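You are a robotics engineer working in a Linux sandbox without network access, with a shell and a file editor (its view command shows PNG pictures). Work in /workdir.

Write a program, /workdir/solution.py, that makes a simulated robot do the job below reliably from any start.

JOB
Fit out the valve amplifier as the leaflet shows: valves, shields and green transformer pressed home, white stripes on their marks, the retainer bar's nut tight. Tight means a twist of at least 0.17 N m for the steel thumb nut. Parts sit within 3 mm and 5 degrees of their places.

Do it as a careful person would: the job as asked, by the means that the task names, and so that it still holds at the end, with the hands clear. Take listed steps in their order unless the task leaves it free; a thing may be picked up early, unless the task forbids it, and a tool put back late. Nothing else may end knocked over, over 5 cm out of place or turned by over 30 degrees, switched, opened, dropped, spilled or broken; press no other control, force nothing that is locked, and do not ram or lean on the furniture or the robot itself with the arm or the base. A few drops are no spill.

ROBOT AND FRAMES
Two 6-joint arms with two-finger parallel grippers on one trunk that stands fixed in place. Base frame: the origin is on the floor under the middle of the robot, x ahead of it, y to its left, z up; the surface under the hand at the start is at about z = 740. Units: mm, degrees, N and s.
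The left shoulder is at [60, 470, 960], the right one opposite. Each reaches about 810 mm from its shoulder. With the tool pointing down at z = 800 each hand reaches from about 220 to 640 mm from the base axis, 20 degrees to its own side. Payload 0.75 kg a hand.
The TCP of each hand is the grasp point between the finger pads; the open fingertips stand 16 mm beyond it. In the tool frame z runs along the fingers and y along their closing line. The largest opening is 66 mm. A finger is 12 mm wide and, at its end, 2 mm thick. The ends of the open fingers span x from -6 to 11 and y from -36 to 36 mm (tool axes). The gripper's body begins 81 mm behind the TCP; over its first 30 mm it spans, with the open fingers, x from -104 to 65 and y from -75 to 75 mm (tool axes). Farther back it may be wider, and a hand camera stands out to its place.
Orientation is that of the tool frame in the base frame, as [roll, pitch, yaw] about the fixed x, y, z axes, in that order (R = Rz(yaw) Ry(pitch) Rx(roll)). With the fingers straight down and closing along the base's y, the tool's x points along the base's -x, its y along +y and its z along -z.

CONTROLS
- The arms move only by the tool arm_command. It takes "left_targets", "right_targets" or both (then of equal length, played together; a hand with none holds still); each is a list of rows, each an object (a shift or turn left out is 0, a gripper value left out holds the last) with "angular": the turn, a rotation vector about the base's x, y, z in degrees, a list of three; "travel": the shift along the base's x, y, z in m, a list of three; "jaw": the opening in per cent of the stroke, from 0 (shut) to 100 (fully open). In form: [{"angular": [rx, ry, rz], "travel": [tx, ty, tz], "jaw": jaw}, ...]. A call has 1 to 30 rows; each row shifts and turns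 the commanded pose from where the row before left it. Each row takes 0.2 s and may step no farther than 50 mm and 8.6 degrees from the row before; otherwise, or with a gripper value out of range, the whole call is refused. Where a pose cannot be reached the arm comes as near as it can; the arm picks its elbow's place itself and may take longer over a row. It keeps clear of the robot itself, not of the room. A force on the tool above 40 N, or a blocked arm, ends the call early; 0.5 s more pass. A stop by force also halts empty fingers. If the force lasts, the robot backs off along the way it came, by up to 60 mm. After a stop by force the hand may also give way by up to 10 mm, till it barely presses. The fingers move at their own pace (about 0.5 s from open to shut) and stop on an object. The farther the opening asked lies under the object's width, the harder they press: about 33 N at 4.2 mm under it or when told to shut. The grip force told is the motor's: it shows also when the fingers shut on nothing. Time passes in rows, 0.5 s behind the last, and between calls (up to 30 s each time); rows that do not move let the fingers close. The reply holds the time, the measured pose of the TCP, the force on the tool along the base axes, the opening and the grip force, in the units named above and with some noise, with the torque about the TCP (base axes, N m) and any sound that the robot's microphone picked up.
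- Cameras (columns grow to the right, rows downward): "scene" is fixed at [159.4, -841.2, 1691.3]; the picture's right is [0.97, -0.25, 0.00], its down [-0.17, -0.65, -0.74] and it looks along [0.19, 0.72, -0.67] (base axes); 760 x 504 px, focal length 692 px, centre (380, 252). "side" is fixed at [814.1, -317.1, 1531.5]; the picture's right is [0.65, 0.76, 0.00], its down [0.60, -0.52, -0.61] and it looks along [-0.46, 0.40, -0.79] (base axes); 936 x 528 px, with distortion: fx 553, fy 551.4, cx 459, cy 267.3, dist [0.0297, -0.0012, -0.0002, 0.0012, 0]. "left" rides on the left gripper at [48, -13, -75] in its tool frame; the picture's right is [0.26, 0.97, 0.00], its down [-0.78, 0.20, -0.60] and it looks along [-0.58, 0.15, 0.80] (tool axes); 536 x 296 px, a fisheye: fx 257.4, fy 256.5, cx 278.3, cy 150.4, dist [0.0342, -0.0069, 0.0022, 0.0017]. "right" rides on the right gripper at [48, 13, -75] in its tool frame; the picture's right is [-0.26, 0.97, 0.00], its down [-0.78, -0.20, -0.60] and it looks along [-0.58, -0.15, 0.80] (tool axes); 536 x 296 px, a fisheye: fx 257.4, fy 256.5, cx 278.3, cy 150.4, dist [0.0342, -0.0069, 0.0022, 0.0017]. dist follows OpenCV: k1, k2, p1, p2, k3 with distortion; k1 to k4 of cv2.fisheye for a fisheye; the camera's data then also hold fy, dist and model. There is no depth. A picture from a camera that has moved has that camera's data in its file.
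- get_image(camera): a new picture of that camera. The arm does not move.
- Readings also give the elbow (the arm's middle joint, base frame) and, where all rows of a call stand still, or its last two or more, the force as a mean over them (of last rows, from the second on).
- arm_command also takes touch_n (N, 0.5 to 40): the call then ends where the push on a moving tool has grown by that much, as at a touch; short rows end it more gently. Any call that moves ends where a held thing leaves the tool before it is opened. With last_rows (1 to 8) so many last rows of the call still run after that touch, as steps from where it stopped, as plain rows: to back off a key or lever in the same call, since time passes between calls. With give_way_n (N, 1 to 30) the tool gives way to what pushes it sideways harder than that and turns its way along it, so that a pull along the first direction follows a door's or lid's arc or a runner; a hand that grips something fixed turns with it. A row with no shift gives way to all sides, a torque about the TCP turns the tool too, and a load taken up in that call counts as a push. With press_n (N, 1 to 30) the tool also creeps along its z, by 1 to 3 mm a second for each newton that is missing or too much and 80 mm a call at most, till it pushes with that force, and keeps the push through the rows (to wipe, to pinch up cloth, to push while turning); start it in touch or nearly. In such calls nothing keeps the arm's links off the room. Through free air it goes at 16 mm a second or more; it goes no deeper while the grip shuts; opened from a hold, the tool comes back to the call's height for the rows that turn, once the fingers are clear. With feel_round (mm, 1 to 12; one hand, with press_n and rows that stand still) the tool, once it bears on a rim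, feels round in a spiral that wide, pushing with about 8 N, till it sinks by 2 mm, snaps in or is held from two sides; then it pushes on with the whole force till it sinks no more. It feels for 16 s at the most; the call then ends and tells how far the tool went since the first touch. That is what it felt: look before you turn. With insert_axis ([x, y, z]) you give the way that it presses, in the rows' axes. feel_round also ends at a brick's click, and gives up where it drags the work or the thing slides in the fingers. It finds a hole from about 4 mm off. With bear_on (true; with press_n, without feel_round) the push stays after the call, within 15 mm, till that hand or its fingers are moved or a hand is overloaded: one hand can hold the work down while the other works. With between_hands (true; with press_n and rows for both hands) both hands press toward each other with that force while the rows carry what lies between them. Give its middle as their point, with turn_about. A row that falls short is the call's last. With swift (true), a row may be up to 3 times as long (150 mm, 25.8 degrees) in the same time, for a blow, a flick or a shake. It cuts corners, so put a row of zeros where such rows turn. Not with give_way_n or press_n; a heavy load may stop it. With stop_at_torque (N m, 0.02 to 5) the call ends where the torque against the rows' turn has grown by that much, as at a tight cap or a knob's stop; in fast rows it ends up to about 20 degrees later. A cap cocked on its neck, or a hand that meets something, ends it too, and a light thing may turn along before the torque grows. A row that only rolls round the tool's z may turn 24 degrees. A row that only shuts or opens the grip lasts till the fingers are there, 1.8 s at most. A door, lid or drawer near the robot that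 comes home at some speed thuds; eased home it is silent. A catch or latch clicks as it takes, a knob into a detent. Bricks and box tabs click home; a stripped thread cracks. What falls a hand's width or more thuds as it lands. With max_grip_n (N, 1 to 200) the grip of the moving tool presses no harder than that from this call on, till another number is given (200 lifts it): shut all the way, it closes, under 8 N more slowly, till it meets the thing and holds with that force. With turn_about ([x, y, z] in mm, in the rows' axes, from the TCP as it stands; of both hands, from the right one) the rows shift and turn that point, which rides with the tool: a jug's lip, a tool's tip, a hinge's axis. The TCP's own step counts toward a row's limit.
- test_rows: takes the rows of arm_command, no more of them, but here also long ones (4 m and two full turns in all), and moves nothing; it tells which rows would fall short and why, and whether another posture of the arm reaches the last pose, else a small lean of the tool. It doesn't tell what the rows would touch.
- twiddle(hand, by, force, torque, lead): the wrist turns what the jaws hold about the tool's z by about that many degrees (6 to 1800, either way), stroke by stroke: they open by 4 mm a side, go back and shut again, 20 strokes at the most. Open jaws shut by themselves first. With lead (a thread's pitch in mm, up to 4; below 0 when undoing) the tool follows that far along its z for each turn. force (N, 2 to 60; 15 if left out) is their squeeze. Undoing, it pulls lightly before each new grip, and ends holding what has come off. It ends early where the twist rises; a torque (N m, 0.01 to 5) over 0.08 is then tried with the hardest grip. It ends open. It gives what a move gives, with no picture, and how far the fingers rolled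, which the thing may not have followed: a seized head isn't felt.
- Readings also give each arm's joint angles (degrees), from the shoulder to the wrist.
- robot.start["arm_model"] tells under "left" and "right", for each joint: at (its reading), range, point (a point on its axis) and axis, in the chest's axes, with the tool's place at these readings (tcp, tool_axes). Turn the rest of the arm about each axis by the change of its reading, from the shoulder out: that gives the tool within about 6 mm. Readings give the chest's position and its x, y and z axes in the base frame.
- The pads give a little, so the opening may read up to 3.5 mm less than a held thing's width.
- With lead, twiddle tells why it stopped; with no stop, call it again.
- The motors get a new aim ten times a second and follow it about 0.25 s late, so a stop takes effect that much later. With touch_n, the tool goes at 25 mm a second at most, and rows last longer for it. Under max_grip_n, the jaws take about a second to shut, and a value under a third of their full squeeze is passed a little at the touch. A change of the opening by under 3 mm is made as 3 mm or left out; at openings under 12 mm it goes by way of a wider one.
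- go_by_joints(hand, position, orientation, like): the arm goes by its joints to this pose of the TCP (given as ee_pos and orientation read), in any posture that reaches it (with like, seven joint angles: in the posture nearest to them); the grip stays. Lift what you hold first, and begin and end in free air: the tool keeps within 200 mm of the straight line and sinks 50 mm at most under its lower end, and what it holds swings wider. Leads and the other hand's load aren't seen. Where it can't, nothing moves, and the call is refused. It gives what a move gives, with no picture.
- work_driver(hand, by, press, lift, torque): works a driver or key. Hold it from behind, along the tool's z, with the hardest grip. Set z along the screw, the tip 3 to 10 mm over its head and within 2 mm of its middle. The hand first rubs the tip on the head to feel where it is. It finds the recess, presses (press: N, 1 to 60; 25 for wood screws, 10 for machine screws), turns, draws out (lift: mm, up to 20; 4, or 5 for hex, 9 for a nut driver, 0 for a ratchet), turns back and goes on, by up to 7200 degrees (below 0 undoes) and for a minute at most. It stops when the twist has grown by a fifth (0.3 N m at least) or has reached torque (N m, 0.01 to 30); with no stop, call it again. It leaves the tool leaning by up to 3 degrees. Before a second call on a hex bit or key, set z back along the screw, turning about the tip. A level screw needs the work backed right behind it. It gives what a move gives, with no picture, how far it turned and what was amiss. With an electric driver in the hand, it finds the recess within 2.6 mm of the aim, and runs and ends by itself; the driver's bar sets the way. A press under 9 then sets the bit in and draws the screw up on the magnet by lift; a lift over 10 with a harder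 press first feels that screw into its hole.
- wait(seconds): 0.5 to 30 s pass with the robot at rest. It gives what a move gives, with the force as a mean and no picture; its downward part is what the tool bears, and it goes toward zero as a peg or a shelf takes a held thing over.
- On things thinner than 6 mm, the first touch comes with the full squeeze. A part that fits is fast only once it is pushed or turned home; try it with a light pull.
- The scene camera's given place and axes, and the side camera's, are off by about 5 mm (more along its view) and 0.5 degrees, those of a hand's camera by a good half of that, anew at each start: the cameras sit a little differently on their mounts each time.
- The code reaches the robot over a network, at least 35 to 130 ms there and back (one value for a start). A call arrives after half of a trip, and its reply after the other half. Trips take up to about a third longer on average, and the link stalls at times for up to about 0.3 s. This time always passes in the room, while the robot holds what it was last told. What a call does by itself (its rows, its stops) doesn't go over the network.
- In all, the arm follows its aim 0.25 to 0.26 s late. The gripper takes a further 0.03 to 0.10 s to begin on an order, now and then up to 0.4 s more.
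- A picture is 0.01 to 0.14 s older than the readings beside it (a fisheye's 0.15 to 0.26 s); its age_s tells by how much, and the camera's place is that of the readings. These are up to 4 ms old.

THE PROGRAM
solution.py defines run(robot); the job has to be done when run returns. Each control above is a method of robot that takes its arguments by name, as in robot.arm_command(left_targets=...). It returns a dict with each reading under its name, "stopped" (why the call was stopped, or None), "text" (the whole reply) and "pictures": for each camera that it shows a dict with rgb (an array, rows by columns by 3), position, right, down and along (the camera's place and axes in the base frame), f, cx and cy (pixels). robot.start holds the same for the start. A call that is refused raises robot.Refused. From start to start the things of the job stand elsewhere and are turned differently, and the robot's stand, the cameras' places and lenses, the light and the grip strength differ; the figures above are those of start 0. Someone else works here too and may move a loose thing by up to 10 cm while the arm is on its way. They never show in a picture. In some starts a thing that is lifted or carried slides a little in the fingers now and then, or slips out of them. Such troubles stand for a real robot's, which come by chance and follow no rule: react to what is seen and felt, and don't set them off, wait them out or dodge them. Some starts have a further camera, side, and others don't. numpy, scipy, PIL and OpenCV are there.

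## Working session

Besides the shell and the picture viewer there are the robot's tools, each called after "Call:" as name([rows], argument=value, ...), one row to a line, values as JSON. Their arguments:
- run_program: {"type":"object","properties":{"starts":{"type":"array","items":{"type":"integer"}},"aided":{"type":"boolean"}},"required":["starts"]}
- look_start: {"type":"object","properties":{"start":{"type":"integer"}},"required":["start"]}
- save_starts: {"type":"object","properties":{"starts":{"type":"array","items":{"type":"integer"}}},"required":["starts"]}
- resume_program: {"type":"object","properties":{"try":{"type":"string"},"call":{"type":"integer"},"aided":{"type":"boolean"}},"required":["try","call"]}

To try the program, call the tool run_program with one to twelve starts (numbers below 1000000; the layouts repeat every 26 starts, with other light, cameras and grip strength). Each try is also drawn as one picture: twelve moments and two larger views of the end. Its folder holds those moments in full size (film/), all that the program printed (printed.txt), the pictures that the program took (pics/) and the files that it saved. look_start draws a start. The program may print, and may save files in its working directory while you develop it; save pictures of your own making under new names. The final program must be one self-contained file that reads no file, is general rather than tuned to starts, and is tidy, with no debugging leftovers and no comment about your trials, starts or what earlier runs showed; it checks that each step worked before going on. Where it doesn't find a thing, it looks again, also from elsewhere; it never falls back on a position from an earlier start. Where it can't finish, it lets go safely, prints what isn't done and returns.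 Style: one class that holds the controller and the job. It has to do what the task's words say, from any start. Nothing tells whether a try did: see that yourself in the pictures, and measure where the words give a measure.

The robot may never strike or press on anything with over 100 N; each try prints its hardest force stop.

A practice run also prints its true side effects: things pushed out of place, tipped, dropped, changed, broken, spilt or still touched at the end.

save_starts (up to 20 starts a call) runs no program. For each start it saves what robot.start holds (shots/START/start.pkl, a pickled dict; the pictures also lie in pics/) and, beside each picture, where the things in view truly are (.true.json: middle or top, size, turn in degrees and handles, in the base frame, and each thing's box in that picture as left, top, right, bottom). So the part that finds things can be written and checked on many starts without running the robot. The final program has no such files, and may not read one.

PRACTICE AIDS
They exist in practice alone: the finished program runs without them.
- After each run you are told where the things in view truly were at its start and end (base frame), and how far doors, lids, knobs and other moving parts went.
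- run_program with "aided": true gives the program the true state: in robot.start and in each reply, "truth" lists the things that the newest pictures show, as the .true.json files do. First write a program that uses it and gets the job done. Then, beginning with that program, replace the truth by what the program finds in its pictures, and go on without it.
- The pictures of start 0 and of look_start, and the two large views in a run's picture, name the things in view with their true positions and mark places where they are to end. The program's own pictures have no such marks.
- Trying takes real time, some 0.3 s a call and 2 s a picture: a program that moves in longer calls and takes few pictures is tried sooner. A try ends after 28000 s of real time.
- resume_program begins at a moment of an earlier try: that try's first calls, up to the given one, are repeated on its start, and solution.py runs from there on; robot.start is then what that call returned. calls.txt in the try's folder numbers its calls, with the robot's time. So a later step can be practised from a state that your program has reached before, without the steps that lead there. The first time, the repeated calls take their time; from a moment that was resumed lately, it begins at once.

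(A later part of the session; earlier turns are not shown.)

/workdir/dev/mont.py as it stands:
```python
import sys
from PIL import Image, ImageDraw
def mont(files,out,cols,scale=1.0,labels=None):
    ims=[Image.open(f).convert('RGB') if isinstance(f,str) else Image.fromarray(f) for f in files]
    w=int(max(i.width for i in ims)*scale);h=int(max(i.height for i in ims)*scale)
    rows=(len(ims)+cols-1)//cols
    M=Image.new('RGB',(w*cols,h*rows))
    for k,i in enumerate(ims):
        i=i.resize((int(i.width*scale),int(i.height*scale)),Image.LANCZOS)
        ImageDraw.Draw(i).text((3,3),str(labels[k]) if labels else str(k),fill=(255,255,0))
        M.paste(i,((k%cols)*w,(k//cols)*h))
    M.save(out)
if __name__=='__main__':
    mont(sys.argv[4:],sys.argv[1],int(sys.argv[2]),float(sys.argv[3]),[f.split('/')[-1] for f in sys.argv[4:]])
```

```bash
cd /workdir; cat src/65_slide.py; cat src/80_job.py; cat src/99_run.py
```

```text
    # ---------------------------------------------------------------- sliding the amplifier or the rack out of the way

    def best_grip(self, part, solids):
        return max(table.merit.max() for table in self.tables_of(part, solids))

    def push_pose(self, arm, thing, spot, inward, shift, others):
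        """The best pose from which the shut fingertips can push a spot on a thing's side by this shift."""
        turn, lean, gap = (way.ravel() for way in np.meshgrid(np.arange(-30.0, 31.0, 15.0), np.arange(10.0, 56.0, 5.0), np.arange(8.0, 33.0, 6.0)))
        axes = attitude(bearing(spot - arm.shoulder) + turn, lean)
        places = spot - gap[:, None] * inward - axes @ TIP
        ends = places + shift + 0.5 * gap[:, None] * unit(shift)
        joints, stretch = self.inverse(arm, np.stack([places, ends]), axes)
        room = np.minimum(self.clearance(arm, places, axes, 0.0, self.solids()), self.clearance(arm, ends, axes, 0.0, others))
        merit = np.minimum(room, 6.0) - 0.1 * np.maximum(stretch.max(0) - 560.0, 0.0) - 0.05 * gap - 0.02 * np.abs(turn)
        merit[np.any((stretch > 590.0) | np.any((joints < JOINT_LOW) | (joints > JOINT_HIGH), axis=-1), axis=0)] = -99.0
        best = merit.argmax()
        fingers = places[best] + self.finger_cloud(0.0) @ axes[best].T + np.arange(45.0)[:, None, None] * unit(shift)
        run_up = np.argmax(self.distance(fingers, [thing]).min(1) < 1.0)
        return Record(arm=arm, merit=merit[best], place=places[best], axes=axes[best], shift=shift + run_up * unit(shift))

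    def pushes(self, thing, heavy):
        """Pushes on the sides of a thing that a hand has room for, with how they move it; a heavy one takes the swing of the whole arm."""
        frame, half = spin(2, thing[2]), np.append(thing[3:5], 0.0)
        middle, solids = np.append(thing[:2], thing[6] - 14.0), self.solids()
        others = solids[self.distance(np.insert(solids[:, :2], 2, TABLE, axis=1), [thing]) > 0.0]
        rim = np.vstack([np.linspace((1, -1, 0), (1, 1, 0), 15) @ spin(2, side) for side in (0.0, 90.0, 180.0, 270.0)]) * half @ frame.T
        for arm, side, along in product(self.arms.values(), (0.0, 90.0, 180.0, 270.0), (-0.5, -0.25, 0.0, 0.25, 0.5)):
            lever, inward = frame @ (half * (spin(2, side) @ (1.0, along, 0.0))), -frame @ compass(side)
            swing = unit(np.cross(UP, middle + lever - arm.shoulder))
            shift = AMP_SLIDE * np.sign(swing @ inward) * swing if heavy else RACK_SLIDE * inward
            square, gyration = np.cross(UP, lever), half @ half / 4.0
            drift = shift - square * (square @ shift) / (gyration + lever @ lever)
            turn = np.degrees(square @ drift / gyration)
            outline = np.append(thing[:2], TABLE + 12.0) + drift + rim @ spin(2, turn).T
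            in_bay = np.abs(outline[:, 1] - self.middle).max() < BAY_HALF + 35.0 and outline[:, 0].min() > self.front
            if unit(shift) @ inward > 0.6 and in_bay and self.room(outline, others).min() > 0.0:
                push = self.push_pose(arm, thing, middle + lever, inward, shift, others)
                push.middle, push.drift, push.turn, push.heavy = middle, drift, turn, heavy
                yield push

    def best_push(self, part):
        """For a part that the amplifier or the rack keeps the hands from: the push that frees it best, if one does."""
        now, amp, rack, pushes = self.best_grip(part, self.solids(*self.loose())), self.amp, self.rack.copy(), []
        for thing, heavy in ((self.amp_solids()[0], True), (rack, False)) if now < -4.0 else ():
            start, count = self.slid.setdefault(heavy, (thing[:2], 0))
            pushes += [push for push in self.pushes(thing, heavy) if push.merit > 0.0 and count < 3 and np.linalg.norm((push.middle + push.drift)[:2] - start) < 42.0]
        for push in pushes:
            self.displace(push)
            push.merit = min(self.best_grip(part, self.solids(*self.loose())), 4.0) + 0.3 * push.merit
            self.amp, self.rack[:] = amp, rack
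        return max((push for push in pushes if push.merit > max(now + 5.0, -6.0)), key=lambda push: push.merit, default=None)

    def displace(self, push):
        if push.heavy:
            self.amp = (self.amp[0] + push.drift, spin(2, push.turn) @ self.amp[1])
        else:
            self.rack[:3] += (*push.drift[:2], push.turn)

    def slide(self, push):
        """Pushes the amplifier or the rack a little way with the shut fingertips; a new look at the bench has to follow."""
        arm, axes, way = push.arm, push.axes, unit(push.shift)
        start, count = self.slid[push.heavy]
        self.slid[push.heavy] = (start, count + 1)
        self.set_jaw(arm, 0.0)
        self.come_down(arm, TIP, push.place, axes, push.middle[2] + 55.0, "the spot to push")
        self.lost.append(push.middle)
        goal = push.place + axes @ TIP + push.shift
        self.move(arm, push.place + push.shift, axes, 5.0, rest=2)
        for _ in range(16 * push.heavy):
            here = self.spot(arm, TIP)
            swing = np.eye(6)[0] * 8.0 / (self.slopes(arm, here)[:, 0] @ way)
            if (goal - here) @ way < 2.0 or self.send(arm, [arm.aim + swing / 2.0, arm.aim + swing], rest=2):
                break
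        self.relax(arm)
        self.move(arm, self.tool_pose(arm)[0] - 8.0 * way, self.tool_pose(arm)[1], 6.0, rest=1)
        self.rise(arm, push.middle[2] + 70.0)

    # ---------------------------------------------------------------- the job

    def take_stock(self, views):
        """Finds the bench, the fixtures and the parts in the views of a survey."""
        self.find_bench(views)
        self.find_rack(views)
        self.find_neighbours(views)
        self.find_loose(views)
        self.back = max([self.back] + [part.foot[0] + SHAPES[part.kind].radius + 20.0 for part in self.parts])
        self.near = max(self.front + 35.0, min((part.foot[0] + 10.0 for part in self.parts), default=0.0))
        for bar in self.loose("bar"):
            self.fixtures.append(np.array([*bar.foot[:2], bearing(bar.frame[:, 0]), 20.0, 24.0, 0.0, TABLE + 13.0]))
        self.failures = dict.fromkeys(self.steps(), 0)

    def steps(self):
        """The places to fill, in the leaflet's order; where that is free, the awkward ones first."""
        valves = self.in_order([(kind, spot) for kind, spots in SOCKETS.items() for spot in spots])
        return valves + self.in_order([("shield", spot) for spot in SOCKETS["small"]], valves) + [("bar", POST), ("nut", POST)]

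    def filled(self, kind, spot):
        return any(part.kind == kind and part.home == spot for part in self.parts)

    def advance(self, kind, spot):
        """Carries one part: to its place, or out of harm's way."""
        if self.lost or not any(part.kind == kind and part.seat in (None, spot) for part in self.parts):
            self.look_again()
        arm = next((arm for arm in self.arms.values() if arm.holds), None)
        if arm is None:
            for push in filter(None, map(self.best_push, self.loose())):
                return self.slide(push)
            for part in self.parts:
                if part.kind == kind and kind in STRIPES and part.others is None and not part.home:
                    self.seek_stripe(part)
            move = self.next_move(kind, spot)
            if move.merit < -12.5:
                raise Trouble(f"neither hand can take the {NAMES[kind]} to its place")
            arm = move.arm
            move.part.tried.append((arm, move.axes))
            self.take(move)
            if move.aside or not move.part.seat:
                self.lift(arm)
            if move.aside:
                return self.set_down(arm, *move.aside)
        elif arm.holds.kind != kind or arm.holds.misses % 2 == 0:
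            return self.put_away(arm)
        arm.holds.misses += 1
        return {"shield": self.cover, "bar": self.lay_bar, "nut": self.screw_on}.get(kind, self.plug_in)(arm, spot)

    def recover(self):
        """Gets the hands into free air after a step has gone wrong; a part that is fast, or only needs a new grip, stays in its seat."""
        for arm in self.arms.values():
            part, height = arm.holds, self.tool_pose(arm)[0][2]
            seated = part and part.seat and self.held_pose(arm)[0][2] < (POST_TOP if part.seat == POST else RIM) + 1.5
            if seated and (part.home or part.turned or part.others is not None or part.kind in SOCKETS and part.doubt > FAIR and part.misses % 3):
                self.put_at(part, *self.held_pose(arm))
                self.release(arm)
            elif part and height < 950.0:
                self.lift(arm)
            elif height < 950.0:
                self.rise(arm, min(height + 80.0, 960.0))

    def work(self):
        """Fills place after place; a step that goes wrong is tried again, or later where the order is free."""
        troubled = False
        for _ in range(80):
            left = [step for step in self.failures if not self.filled(*step)]
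            step = min(left, key=lambda step: (STAGES[step[0]], self.failures[step] // 3), default=None)
            if step is None or self.failures[step] >= 9:
                return
            try:
                if troubled:
                    self.recover()
                troubled = False
                self.advance(*step)
            except (Trouble, ValueError, self.robot.Refused) as trouble:
                print(f"{NAMES[step[0]]}: {trouble}")
                self.failures[step], troubled = self.failures[step] + 1, True

    def withdraw(self):
        """Puts down what the hands still hold and takes them clear."""
        for attempt in range(3):
            try:
                self.recover()
                for arm in self.arms.values():
                    if arm.holds and attempt < 2:
                        self.put_away(arm)
                    self.retire(arm)
                return
            except (Trouble, self.robot.Refused) as trouble:
                print(trouble)

    def run(self):
        try:
            self.take_stock(self.survey())
            self.work()
        except (Trouble, self.robot.Refused) as trouble:
            print(trouble)
        self.withdraw()
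        left = {kind: count - sum(part.kind == kind and bool(part.home) for part in self.parts) for kind, count in COUNTS.items()}
        left = ", ".join(f"{count} {NAMES[kind]}" for kind, count in left.items() if count)
        print(f"Not fitted: {left}." if left else "The amplifier is fitted out.")
def run(robot):
    Fitter(robot).run()
```

```bash
cd /workdir; cat dev/harness.py; cat dev/e18.py; cat dev/build.py; cat dev/t62.py; cat dev/lib.py
```

```text
import pickle, time, traceback, os
np.set_printoptions(precision=2, suppress=True, linewidth=170)
class Spy:
    def __init__(s, robot, first=0):
        s.r = robot; s.start = robot.start; s.Refused = robot.Refused; s.n = first; s.log = []; s.trace = None; s.truth = robot.start.get('truth')
    def __getattr__(s, name):
        def call(**kw):
            o = getattr(s.r, name)(**kw); s.n += 1
            if 'heard' in o.get('text', ''): print('   HEARD', s.n, [l for l in o['text'].split('\n') if 'heard' in l])
            if o.get('stopped') and 'torque' not in o['stopped']: print('   STOPPED', s.n, o['stopped'][:90])
            if s.trace and name == 'arm_command': s.trace(o)
            if o.get('truth'): s.truth = o['truth']
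            s.log.append((s.n, name, kw, {k: v for k, v in o.items() if k != 'pictures'}))
            return o
        return call
def slim(F, views):
    for v in views:
        v.layers = {}
def dump(F, name, **extra):
    d = {k: v for k, v in F.__dict__.items() if k != 'robot'}
    class P(pickle.Pickler):
        def reducer_override(self, o):
            if type(o) is Record and hasattr(o, 'layers'):
                st = dict(o.__dict__); st['layers'] = {}; st['rgb'] = np.clip(o.rgb, 0, 255).astype(np.uint8)
                return Record, (), st
            return NotImplemented
    P(open(name + '.pkl', 'wb')).dump(dict(state=d, call=F.robot.n, log=F.robot.log, **extra)); F.robot.log = []
    print('dump', name, 'call', F.robot.n, 't', F.reply['t'])
def load(robot, path):
    d = pickle.load(open(path, 'rb')); F = Fitter.__new__(Fitter); F.__dict__.update(d['state']); F.robot = Spy(robot, d['call'])
    F.outlines = {}
    if not hasattr(F, 'field'): F.field = np.full(FIELD_SIZE, 99.0, np.float32)
    for a in F.arms.values():
        if not hasattr(a, 'aim'): a.aim = a.joints + a.lead; a.slid = np.zeros(6)
    for v in list(d.get('views', [])) + [s.view for s in F.sightings]:
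        if v.rgb is not None: v.rgb = np.clip(np.rint(v.rgb), 0, 255).astype(np.uint8)
    return F, d
def truth_things(s):
    import glob, json
    th = {}
    for f in glob.glob(f'/workdir/shots/{s%26}/pics/*.true.json'):
        for t in json.load(open(f))['things']: th[(t['name'], tuple(t['centre']))] = t
    return list(th.values())
def from_truth(F, s):
    th = truth_things(s); a = [t for t in th if t['name'] == 'valve amplifier'][0]
    off = F.on_amp(0, 1, DECK)[:2] - a['centre'][:2]; F.parts = []; F.fixtures = []; F.body = F.body_cloud(); F.back = 680.
    for t in th:
        k = {'large valve': 'large', 'small valve': 'small', 'green transformer': 'green', 'valve shield': 'shield', 'steel thumb nut': 'nut', 'retainer bar': 'bar'}.get(t['name'])
        c = np.array(t['centre'], float) + [*off, 0]; z = t['size']
        if k and k != 'bar': F.parts.append(Record(kind=k, c=c, t=t, solid=np.array([*c[:2], 0, 0, 0, z[0] / 2 if t['tilt'] < 45 else 30, t['foot_top_z'][1]])))
        elif k: F.parts.append(Record(kind=k, c=c, t=t, solid=np.array([*c[:2], t['yaw'], z[0] / 2, z[1] / 2, 0, t['foot_top_z'][1]])))
        elif t['name'] != 'valve amplifier': F.fixtures.append(np.array([*c[:2], t['yaw'], z[0] / 2, z[1] / 2, 0, t['foot_top_z'][1]]))
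def recal(F):
    old = F.sightings; F.sightings = []
    for g in old: F.add_sighting(F.sight_amp(g.view, F.amp, (4, 2), (4, 2, 1.5)))
    F.calibrate(); F.calibrate()
def near(F, x, y): return min(F.parts, key=lambda p: np.hypot(p.c[0] - x, p.c[1] - y))
def closeup(F, arm, target, turn, lean, dist, off=22):
    target = np.array(target, float); axes = attitude(bearing(target - arm.shoulder) + turn, lean)
    for d in np.arange(dist, 300, 8.):
        place = target - axes @ (d * np.array([-np.sin(np.radians(off)), 0, np.cos(np.radians(off))]) + (48, 0, -75))
        if F.inverse(arm, place, axes)[1] < 580 and F.clearance(arm, place, axes, arm.gap, F.solids(arm.holds), arm.holds and arm.holds.cloud) > 12:
            return F.joints_for(arm, place, axes)
def show(F, arm, tag=''):
    p, A = F.tool_pose(arm); r = F.reply; s = arm.side
    extra = [l for l in r['text'].split('\n') if not any(k in l for k in ('_ee_pos', '_orientation', '_force', '_torque', '_gripper', 'joint angles', '_elbow', 'chest', 'mean force', 'joints allow', 'stopped in')) and not l.startswith('t:')]
    print(f'{tag:10s} #{F.robot.n} t{r["t"]:.1f} pad', p + A @ PAD, 'lean %.1f roll %.1f head %.1f' % (np.degrees(np.arccos(-A[2, 2])), np.degrees(A[2, 1]), bearing(A[:, 1]) - 90), 'F', np.array(r[s + '_force']), 'tq %.1f %.1f Tz %.2f Tt %.2f' % (*tq_of(F, arm)[1:3], r[s + '_torque'][2], r[s + '_torque'] @ A[:, 2]), 'gap', arm.gap, r[s + '_gripper_force'], r['stopped'] or '', ' | '.join(extra))
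def at(point, axes): return np.array(point, float) - axes @ PAD, axes
def lead_for(F, arm, force, point, joints=None):
    joints = arm.joints if joints is None else joints
    _, _, pts, dirs = F.forward(arm, joints + F.offsets(arm, joints))
    tq = np.sum(dirs * np.cross(point - pts, force), axis=1) / 1000
    return tq / STIFFNESS + np.clip(tq / STIFFNESS * 3, -FRICTION, FRICTION)
def tru(F, name):
    F.robot.get_image(camera='side')
    c = min((F.tool_pose(a)[0] for a in F.arms.values()), key=lambda p: p[2])
    for t in sorted([t for t in F.robot.truth if name in t['name']], key=lambda t: np.linalg.norm(t['centre'] - c))[:1]: print('   truth', t['name'], t['centre'], t['yaw'], t['tilt'], t['foot_top_z'])
def cloud_for(arm, F, c, r, z0, z1):
    p, A = F.tool_pose(arm); pts = np.vstack([F.circle((c[0], c[1], z), r, 8)[0] for z in np.linspace(z0, z1, 5)]); return (pts - p) @ A
def slopes_of(F, arm, point):
    _, _, pts, dirs = F.forward(arm, arm.joints + F.offsets(arm, arm.joints))
    return np.radians(np.cross(dirs, point - pts).T)
def fine_change(F, arm, point, shift):
    S = slopes_of(F, arm, point) * (1, 1, 0, 1, 1, 0)
    return np.linalg.solve(S.T @ S + np.diag([0.05, 0.05, 1, 0.2, 0.05, 1]), S.T @ shift)
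def bear(F, arm, point, base, force):
    tq = np.degrees(slopes_of(F, arm, point)).T @ (-UP * force) / 1000
    return base + tq / STIFFNESS + FRICTION * (0, 1, 0, 0, 0, 0)
def true_of(F, name, c):
    F.robot.get_image(camera='side')
    return sorted([t for t in F.robot.truth if name in t['name']], key=lambda t: np.linalg.norm(np.array(t['centre'][:2]) - c[:2]))[0]
def xpick(F, arm, p, heading, lean, h, gap, views, r):
    c = p.c[:2]; A = attitude(heading, lean); foot, top = p.t['foot_top_z']
    F.travel(arm, F.joints_for(arm, *at([*c, top + 30], A))); F.set_jaw(arm, gap)
    F.move(arm, *at([*c, foot + h], A)); F.settle(arm, PAD, np.array([*c, foot + h])); show(F, arm, 'at'); views.append(F.look(arm))
    F.set_jaw(arm, 0); show(F, arm, 'shut'); views.append(F.look(arm))
    p.cloud = cloud_for(arm, F, c, r, foot, top); arm.holds = p; h = F.spot(arm)[2] - foot
    F.move(arm, *at([*c, foot + h + 60], A)); show(F, arm, 'up'); views.append(F.look(arm))
    return h
def xseek(F, arm, s, G, drop=2.5, calls=8, force=2.5, grow=1.2, r0=1.0):
    base = arm.joints + fine_change(F, arm, s, G - F.spot(arm) - 2.5 * UP)
    F.send(arm, [bear(F, arm, s, base, 1.5)], rest=2); out = [F.spot(arm) - G]; k = 0
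    while F.spot(arm)[2] > G[2] - drop and k < calls:
        aims = []
        for u in np.arange(4 * k, 4 * k + 4) + 1:
            ch = fine_change(F, arm, s, (r0 + u / 12 * grow) * compass(np.array(u * 30.)))
            aims.append(bear(F, arm, s, base, force) + ch + np.sign(ch) * FRICTION * (1, 0, 0, 1, 1, 0) * .7)
        F.send(arm, aims); k += 1; out.append(F.spot(arm) - G)
    print('   seek', *[o.round(1) for o in out])
def xpress(F, arm, s, name, forces=(4, 8, 12, 15, 18, 21, 24, 27, 30)):
    base = arm.joints.copy()
    for f in forces:
        F.send(arm, [bear(F, arm, s, base, f)], rest=2); show(F, arm, f'f{f}')
        if 'heard' in F.reply['text'] or F.reply['stopped']: break
    tru(F, name)
    F.send(arm, [arm.joints], rest=2); show(F, arm, 'relax')
def parts_from_truth(F):
    for p in F.parts:
        t = p.t; p.frame = spin(2, t['yaw']); p.foot = np.array([*p.c[:2], t['foot_top_z'][0]]); p.solid = F.solid_of(p.kind, p.foot, p.frame); p.home = None
def xmove(F, p, foot, frame, views, skip=()):
    so = F.solids(p); src = F.grip_tables(p.kind, p.foot, p.frame, so)
    so2 = F.solids(p, *skip); so2 = so2[(np.hypot(*(so2[:, :2] - foot[:2]).T) > 2) | (so2[:, 6] < 803) | (p.kind == 'bar')]
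    dst = F.grip_tables(p.kind, foot, frame, so2); m = F.best_move(src, dst); arm = m.arm; sh = SHAPES[p.kind]
    i, j = m.source.merit[m.index].argmax(), m.target.merit[m.index].argmax()
    P, A = m.source.places[m.index][i], m.source.axes[m.index][i]; P2, A2 = m.target.places[m.index][j], m.target.axes[m.index][j]
    print(p.kind, arm.side, 'merit %.1f' % m.merit, sh.grips[m.index[0]], LEANS[m.index[1]], bearing(A[:, 1]) - 90, bearing(A2[:, 1]) - 90)
    pad = np.array([PAD[0], 0, sh.depth])
    F.travel(arm, F.joints_for(arm, *F.raised(arm, F.joints_for(arm, P, A), P[2] + sh.height - sh.grips[m.index[0]][1] + 30))); F.set_jaw(arm, 2 * sh.radius + 16); views.append(F.look(arm))
    F.move(arm, P + 6 * UP, A); F.settle(arm, pad, P + A @ pad); show(F, arm, 'at'); views.append(F.look(arm))
    F.set_jaw(arm, 0); show(F, arm, 'shut'); views.append(F.look(arm))
    P, A1 = F.tool_pose(arm); p.cloud = (p.foot + F.cloud_of(p.kind) @ p.frame.T - P) @ A1; arm.holds = p
    p.infoot = (p.foot - P) @ A1; p.infoot[1] = 0
    F.move(arm, *F.raised(arm, arm.joints, P[2] + 50)); views.append(F.look(arm))
    return arm, A2
def xhover(F, arm, p, goal, A, views, name, up=25):
    F.travel(arm, F.joints_for(arm, goal + up * UP - A @ p.infoot, A), rest=2); views.append(F.look(arm))
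    F.move(arm, goal + 4 * UP - A @ p.infoot, A); F.settle(arm, p.infoot, goal + 3 * UP, 0.4); show(F, arm, 'near'); views.append(F.look(arm)); tru(F, name)
    return F.spot(arm) - 3 * UP
def xdone(F, arm, p, foot, frame, views, name):
    F.set_jaw(arm, 2 * SHAPES[p.kind].radius + 12); arm.holds = None; p.foot, p.frame = foot, frame; p.solid = F.solid_of(p.kind, foot, frame); views.append(F.look(arm))
    F.move(arm, *F.raised(arm, arm.joints, p.solid[6] + 40)); tru(F, name); views.append(F.look(arm))
def orbit(F, arm, centre, angle, step=5., rise=0., start=None):
    joints = arm.joints if start is None else start; P, A = F.tool_pose(arm, joints); path = []
    n = int(abs(angle) / step) + 1
    for u in np.arange(1, n + 1) / n:
        R = spin(2, angle * u); joints = F.joints_for(arm, centre + R @ (P - centre) + UP * rise * u, R @ A, joints); path.append(joints)
    return path
def xset(F, arm, p, foot, A, views, name):
    G = xhover(F, arm, p, foot, A, views, name)
    for k in range(4):
        pass; show(F, arm, 'down')
        if F.spot(arm)[2] < G[2] + .7: break
    tru(F, name); F.send(arm, [arm.joints]); xdone(F, arm, p, foot, np.eye(3), views, name)
def xinsert(F, arm, p, q, A, views, name, press=True):
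    s = F.on_amp(*q, RIM + 1); G = xhover(F, arm, p, s, A, views, name)
    xseek(F, arm, s, G); show(F, arm, 'sought'); tru(F, name); views.append(F.look(arm))
    if press: xpress(F, arm, s, name)

def tracer(F, arm):
    def t(o):
        keep = (arm.joints, F.reply); F.take_readings(o); show(F, arm, '  .'); arm.joints, F.reply = keep
    F.robot.trace = t

def tq_of(F, arm):
    P, A, pts, dirs = F.forward(arm, arm.joints); r = F.reply
    return -np.sum(dirs * (np.array(r[arm.side + '_torque']) + np.cross(P - 200 * A[:, 2] - pts, r[arm.side + '_force']) / 1000), 1)


def fmt(x, n=1): return np.array2string(np.round(np.asarray(x, float), n), separator=',').replace(' ', '')
class Log:
    depth = 0; views = []; quiet = False; nut = False; k = 0; cap = 6; fit = Record(share=0., change=np.zeros(6))
def watch():
    def hook(name, after, before=None):
        f = getattr(Fitter, name)
        def g(self, *a, **k):
            n = getattr(self.robot, 'n', 0); st = before(self, *a, **k) if before else None
            try: r = f(self, *a, **k)
            except Trouble as e: print(f'  {name} raised: {e}'); raise
            m = after(self, r, st, *a, **k)
            if m and not Log.quiet: print(f'  #{self.robot.n} {name}({self.robot.n - n}) {m}')
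            return r
        setattr(Fitter, name, g)
    def look(F, r, st, arm): Log.views.append(r); r.tag = len(Log.views) - 1; r.held = None
    hook('look', look)
    def nm(F, r, st, kind, spot):
        if r.merit < -90: return f'==== {kind} {spot}: {r.part.kind} at {fmt(r.part.foot, 0)} NO MOVE'
        ax = r.part.frame.T @ r.axes
        return f'==== {kind} {spot}: {r.part.kind} at {fmt(r.part.foot, 0)} {r.arm.side} merit {r.merit:.1f} lean {np.degrees(np.arctan2(np.cross(ax[:, 1], UP) @ ax[:, 2], -ax[2, 2])):.0f} head {bearing(r.axes[:, 1]) - 90:.0f} h {((r.place + r.axes @ PAD - r.part.foot) @ r.part.frame)[2]:.0f} aside {r.aside and fmt(r.aside[0], 0)} t {F.reply["t"]:.0f}'
    hook('next_move', nm)
    def cf(F, r, st, part, views, steps):
        views[-1].held = (part.kind, part.foot, part.frame)
        return f'v{views[-1].tag} score {part.score:.2f} moved {fmt(part.foot - st)} z {part.foot[2]:.1f} tilt {fmt(np.degrees(part.frame[:2, 2]))}'
    hook('confirm', cf, lambda F, part, views, steps: part.foot)
    def fit(F, r, st, *a, **k): Log.fit0 = getattr(Log, 'fit', r); Log.fit = r
    hook('fit', fit)
    def ins(F, r, st, arm, carried=True):
        p = arm.holds; r.held = (p.kind, p.foot, p.frame)
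        return f'v{r.tag} share {Log.fit0.share:.2f}/{Log.fit.share:.2f} change {fmt((Log.fit0 if carried else Log.fit).change[:5])} gap {arm.gap}' + (f' SLIP {fmt(p.gripped[0] - st[0])}' if p.gripped is not st else '')
    hook('inspect', ins, lambda F, arm, *a: arm.holds.gripped)
    hook('read_stripe', lambda F, r, st, part, *a: part.kind in STRIPES and f'doubt {part.doubt:.1f} dir {bearing(part.frame[:, 0]):.1f} true {tdir(F, part)}')
    def sa(F, r, st, *a, **k): Log.sight = r
    hook('sight_amp', sa)
    def sg(F, r, st, views):
        r = views[-1].amp = views[-1].arm.amp
        return f'fit {Log.fit.share:.2f} share {Log.sight.share:.2f} n {Log.sight.count} off {fmt(r[0] - F.amp[0])} {fmt(untwist(r[1] @ F.amp[1].T))}' + err(F, views[-1].arm, r)
    def err(F, arm, amp):
        p = arm.holds; T = F.robot.truth
        if not T or not p: return ''
        a = [t for t in T if t['name'] == 'valve amplifier']; foot, frame = F.held_pose(arm); c = foot + frame[:, 2] * SHAPES[p.kind].height / 2
        q = sorted([t for t in T if NAMES[p.kind].split()[0] in t['name']], key=lambda t: np.linalg.norm(t['centre'] - c))
        if not a or not q: return ''
        a, q = a[0], q[0]; tr = spin(2, -a['yaw']) @ (np.array(q['centre']) - [*a['centre'][:2], DECK]) + (0, 1, 0); es = (c - amp[0]) @ amp[1]
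        return f' | true-est (tool x,y,z) {fmt((amp[1] @ (tr - es)) @ spin(2, bearing(F.tool_pose(arm)[1][:, 1]) - 90))} tilt {q["tilt"]} est {fmt(np.degrees((amp[1].T @ frame)[:2, 2]))}'
    hook('sight_again', sg)
    def se(F, r, st, arm, point, goal, within=1.2, height=1.8):
        m = F.spot(arm, point) - goal
        if np.hypot(*m[:2]) > within or abs(m[2]) > height: return 'MISS ' + fmt(m)
    hook('settle', se)
    hook('touch_down', lambda F, r, st, arm, point, goal, *a: fmt(F.spot(arm, point) - goal))
    hook('regrip', lambda F, r, st, arm, foot, frame, angle: f'{angle:.0f} gap {arm.gap}')
    hook('aim_over', lambda F, r, st, arm, point, goal: fmt(F.spot(arm, point) - goal))
    hook('seek', lambda F, r, st, arm, point, goal, *a: f'{r} {fmt(F.spot(arm, point) - goal)}')
    hook('land', lambda F, r, st, arm, point, goal, *a: f'{r} {fmt((F.spot(arm, point) - goal) @ spin(2, bearing(F.tool_pose(arm)[1][:, 1]) - 90))}')
    hook('hop', lambda F, r, st, arm, point, goal, *a: f'{r} {fmt(F.spot(arm, point) - goal)}')
    hook('lower', lambda F, r, st, arm, point, goal, *a: not r and f'{r} {fmt(F.spot(arm, point) - goal)}')
    hook('press', lambda F, r, st, arm, goal: f'{bool(arm.holds.home)} {fmt(F.spot(arm, arm.holds.inside[0]) - goal)} turn {F.turn_of(arm, arm.holds, F.home_pose(arm.holds.kind, arm.holds.seat, arm.amp)[1]):.1f} from {st:.1f}', lambda F, arm, goal: F.turn_of(arm, arm.holds, F.home_pose(arm.holds.kind, arm.holds.seat, arm.amp)[1]))
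    def sw(F, r, st, arm, foot, frame, angle, **k):
        m = f'{angle:.1f} turn {F.turn_of(arm, arm.holds, frame):.1f} off {fmt(F.spot(arm, arm.holds.inside[0]) - foot)} Tz {F.reply[arm.side + "_torque"][2]:.2f}'
        if arm.holds.kind == 'nut' and F.robot.truth and Log.nut:
            F.robot.get_image(camera='side'); m += ' ' + ' '.join(f"{t['name'][:9]} {fmt(t['centre'], 0)} {t['yaw']}" for t in F.robot.truth if t['name'][:5] in ('steel', 'retai') or 'valve ampl' in t['name']) + ' large ' + str([t['centre'][2] for t in F.robot.truth if 'large' in t['name']])
        return m
    hook('swivel', sw)
    def pre(F, kind, spot):
        if sum(F.failures.values()) > Log.cap: raise RuntimeError('cap')
        dump(F, f'm{Log.k}', views=Log.views); Log.views = []; Log.k += 1
    def state(F, r, st, kind, spot):
        return 'state ' + ' '.join(f"{t['name'][:2] + t['name'].split()[-1][:2]}:{t['centre'][2]:.0f}" + (f"/{t['yaw']:.0f}" if t['name'][:2] in ('la', 'gr', 're') or 'ampl' in t['name'] else '') + (f"~{t['tilt']}" if t['tilt'] else '') for t in F.robot.truth or [] if t['centre'][2] > 815 and t['name'][:5] in ('large', 'small', 'green', 'valve', 'retai', 'steel'))
    hook('advance', state, pre)
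    hook('look_again', lambda F, r, st: ' '.join(f'{p.kind}{fmt(p.foot, 0)}{p.score:.2f}' for p in F.loose()))
    hook('take_stock', lambda F, r, st, views: ' '.join(f'{p.kind}{fmt(p.foot, 0)}{p.score:.2f}' for p in F.loose()))
    def sm(F, r, st, part):
        Log.views[-1].held = (part.kind, Log.fit.foot, Log.fit.frame); a = [t['yaw'] for t in F.robot.truth or [] if 'ampl' in t['name']]; q = tdir(F, part)
        return f'{r:.1f} fit {Log.fit.share:.2f} true {wrap(q[0] + 90 - a[0]) if a and q else None}'
    hook('stripe_miss', sm)
    hook('follow_amp', lambda F, r, st, views: f'{fmt(F.amp[0])} {bearing(F.amp[1][:, 0]):.1f} share {Log.sight.share:.2f} true ' + str([(t['centre'], t['yaw']) for t in F.robot.truth or [] if 'ampl' in t['name']]))
    hook('lookout', lambda F, r, st, part: f'{part.kind} {r.arm.side} score {r.score:.2f}')
    sus = Fitter.suspect
    Fitter.suspect = staticmethod(lambda parts: (print('   SUSPECTS', [(p.kind, p.seat) for p in parts]), sus(parts)))
    hook('stroke', lambda F, r, st, arm, foot, frame, angle: r and f'STOP {F.reply["stopped"]} turned {wrap(F.turn_of(arm, arm.holds, frame) - st):.0f} ' + sw(F, r, st, arm, foot, frame, angle), lambda F, arm, foot, frame, angle: F.turn_of(arm, arm.holds, frame))
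def tdir(F, p):
    q = sorted([t for t in F.robot.truth or [] if NAMES[p.kind].split()[0] in t['name']], key=lambda t: np.linalg.norm(t['centre'] - p.foot - 30 * UP))
    return q and (wrap(q[0]['yaw'] - 90), q[0]['tilt'])
def upgrade(F):
    for k, v in dict(lost=[], rounds=0, failures={}, near=getattr(F, "front", 240) + 35).items(): F.__dict__.setdefault(k, v)
    F.pops = []
    if not hasattr(F, 'rack'):
        F.slid = {}; F.rack = next((r for r in F.fixtures if r[3] == 105), np.array([0., 0, 0, 105, 55, 0, 762]))
    for p in F.parts:
        if not hasattr(p, 'doubt'): p.doubt = 5. if p.stripe_known else np.inf
        p.doubt = min(p.doubt, GUESS)
        for k, v in dict(seat=p.home, others=None, turned=0., tried=[], merit=0., sense=0.3).items(): p.__dict__.setdefault(k, v)
    for a in F.arms.values():
        a.__dict__.setdefault('amp', F.amp)
        if not hasattr(a, 'view'): a.view = [s.view for s in F.sightings if s.view.arm is a][-1]
def here():
    return int(os.getcwd().split('start')[-1].split('_')[0])
def checkpoint(robot):
    import glob, re
    t = robot.start['t']; best = None
    for p in sorted(glob.glob(f'/workdir/runs/*_start{here()}/printed.txt'), reverse=True):
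        for name, call, tt in re.findall(r'dump (\S+) call (\d+) t (\S+)', open(p).read()):
            if abs(float(tt) - t) < .051: return load(robot, os.path.dirname(p) + f'/{name}.pkl')
def run(robot):
    watch(); t0 = time.time()
    if robot.start['t'] > 1:
        F, d = checkpoint(robot); upgrade(F)
        if not F.parts: F.take_stock(d['views'])
        if not F.failures: F.failures = dict.fromkeys(d['steps'], 0)
        F.failures = dict.fromkeys(F.failures, 0)
        del d
    else:
        F = Fitter(Spy(robot)); Log.quiet = True; views = F.survey(); dump(F, 'survey', views=views); Log.quiet = False; Log.views = []
        F.take_stock(views); del views
    try:
        F.work()
    except Exception:
        traceback.print_exc()
    dump(F, f'm{Log.k}', views=Log.views)
    F.withdraw()
    print('END', {k: v for k, v in F.failures.items() if v}, 'left', [s for s in F.failures if not F.filled(*s)], 'real %.0f cpu %.0f' % (time.time() - t0, time.process_time()))
import glob,sys,os
root=os.path.dirname(os.path.abspath(__file__))+'/..'
def core(): return ''.join(open(f).read() for f in sorted(glob.glob(root+'/src/[0-8]*.py')))
if __name__=='__main__':
    tail=open(root+'/dev/harness.py').read()+''.join(open(f).read() for f in sys.argv[1:]) if len(sys.argv)>1 else open(root+'/src/99_run.py').read()
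    open(root+'/solution.py','w').write(core().rstrip()+'\n\n\n'+tail)
    compile(open(root+'/solution.py').read(),'solution.py','exec')
from lib import *
def pp(F,p):
    print('  push',p.arm.side,'heavy',p.heavy,'merit %.1f'%p.merit,'tip',fmt(p.place+p.axes@TIP),'lean %.0f head %.0f'%(np.degrees(np.arccos(-p.axes[2,2])),bearing(p.axes[:,2])),'shift',fmt(p.shift),'drift',fmt(p.drift),'turn %.1f'%p.turn)
for m in ('m0','m8'):
    F,d=get(f'/workdir/runs/064_start32/{m}.pkl'); upgrade(F); print(m,F.middle)
    for th,h in ((F.amp_solids()[0],True),(F.rack,False)):
        for p in F.pushes(th,h):
            if p.merit>-6: pp(F,p)
    for part in F.loose():
        t=time.time(); now=F.best_grip(part,F.solids(*F.loose())); p=F.best_push(part); print(part.kind,fmt(part.foot),'%.1f'%now,'%.1fs'%(time.time()-t))
        if p: pp(F,p)
import sys,os,pickle,time,json,glob
sys.path.insert(0,os.path.dirname(os.path.abspath(__file__)))
import build
open('/tmp/core_%d.py'%os.getpid(),'w').write(build.core())
exec(compile(build.core(),'/tmp/core_%d.py'%os.getpid(),'exec'))
from mont import mont
np.set_printoptions(precision=2, suppress=True, linewidth=170)
class Fake:
    Refused=Exception
    def __init__(s,start): s.start=start
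def things(s):
    th={}
    for f in glob.glob(f'/workdir/shots/{s%26}/pics/*.true.json'):
        for t in json.load(open(f))['things']: th[(t['name'],tuple(t['centre']))]=t
    return list(th.values())
def draw(view,pts,col=(0,255,255),im=None,k=3):
    if im is None: im=cv2.resize(np.clip(view.rgb,0,255).astype(np.uint8),None,fx=k,fy=k,interpolation=cv2.INTER_CUBIC)
    for p in np.reshape(pts,(-1,2)):
        if np.all(np.abs(p)<5000): cv2.circle(im,tuple(np.rint((p+.5)*k-.5).astype(int).tolist()),1,col,-1)
    return im
exec(open(os.path.dirname(os.path.abspath(__file__))+'/harness.py').read())
def get(path):
    F,d=load(Fake({}),path); return F,d
def slab(views,O,U,W,ur,vr,res,grid=10,gamma=.65):
    uu,vv=np.meshgrid(np.arange(*ur,res),np.arange(vr[1],vr[0],-res)); P=np.array(O,float)+uu[...,None]*U+vv[...,None]*W; ims=[]
    for v in views:
        uv=Fitter.project(v,P).astype(np.float32); ims.append(cv2.remap(v.rgb,uv[...,0],uv[...,1],cv2.INTER_CUBIC))
    im=(255*np.clip(np.median(ims,0)/255,0,1)**gamma).astype(np.uint8).copy()
    if not grid: return im
    for g in range(int(np.ceil(ur[0]/grid))*grid,int(ur[1]),grid):
        x=int(round((g-ur[0])/res)); cv2.putText(im,str(g),(x-8,12),0,.3,(0,255,255))
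        for g2 in range(int(np.ceil(vr[0]/grid))*grid,int(vr[1]),grid): cv2.circle(im,(x,int(round((vr[1]-g2)/res))),1,(0,255,255),-1)
    for g in range(int(np.ceil(vr[0]/grid))*grid,int(vr[1]),grid): cv2.putText(im,str(g),(1,int(round((vr[1]-g)/res))+3),0,.3,(0,255,255))
    return im
def sideview(v,P,w,zr,res,z0=740,**k):
    d=np.r_[P[:2],0]-v.place; U=unit(np.array([d[1],-d[0],0])); return slab([v],[P[0],P[1],z0],U,UP,(-w,w),zr,res,**k)
def save(im,path='/tmp/m.png'): cv2.imwrite(path,np.ascontiguousarray(im[...,::-1]))

KIND={'large valve': 'large', 'small valve': 'small', 'green transformer': 'green', 'valve shield': 'shield', 'steel thumb nut': 'nut', 'retainer bar': 'bar', 'valve rack':'rack','wooden rest':'rest'}
SURV=sorted(glob.glob('/workdir/runs/03[12]_start*/survey.pkl'),key=lambda p:int(p.split('start')[1].split('/')[0]))
def sno(p): return int(p.split('start')[1].split('/')[0])
def truth_in(F,s):
    th=things(s); a=[t for t in th if t['name']=='valve amplifier'][0]; dy=wrap(bearing(F.amp[1][:,0])-a['yaw']); R=spin(2,dy*.5); out=[]
    for t in th:
        if t['name'] in KIND:
            c=F.on_amp(0,1,0)*(1,1,0)+R@(np.array(t['centre'],float)-[*a['centre'][:2],0]); out.append(Record(kind=KIND[t['name']],c=c,t=t))
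    return out
def overlay(v,kind,foot,frame,k=4,pad=14,gamma=.7,pose=None):
    place=v.place
    E=Fitter.outline(kind,(place-foot)@frame); uv=np.vstack([Fitter.project(v,foot+p[x]@frame.T) for p,_,_,x in E])
    im=cv2.resize((255*np.clip(v.rgb/235,0,1)**gamma).astype(np.uint8),None,fx=k,fy=k,interpolation=cv2.INTER_CUBIC); draw(v,uv,(255,0,255),im,k)
    a=np.clip(uv.min(0)-pad,0,None).astype(int)*k; b=np.clip(uv.max(0)+pad,20,None).astype(int)*k
    return im[min(a[1],im.shape[0]-8):b[1],min(a[0],im.shape[1]-8):b[0]]
def crops(F,V,c,n=5,half=55,size=260):
    c=np.array(c,float); L=[]
    for v in V:
        uv=F.project(v,c[None]); 
        if F.sample(F.layer(v,'open'),uv)[0]>.99: L.append((np.linalg.norm(c-v.place),v))
    out=[]
    for d,v in sorted(L,key=lambda e:e[0])[:n]:
        e=unit(c-v.place); U=unit(np.cross(e,[1,0,0.01])); W=np.cross(U,e)
        out.append(slab([Record(**{**v.__dict__,'rgb':v.rgb.astype(np.float32)})],c,U,W,(-half,half),(-half,half),2*half/size,grid=0,gamma=.75))
    return out
```

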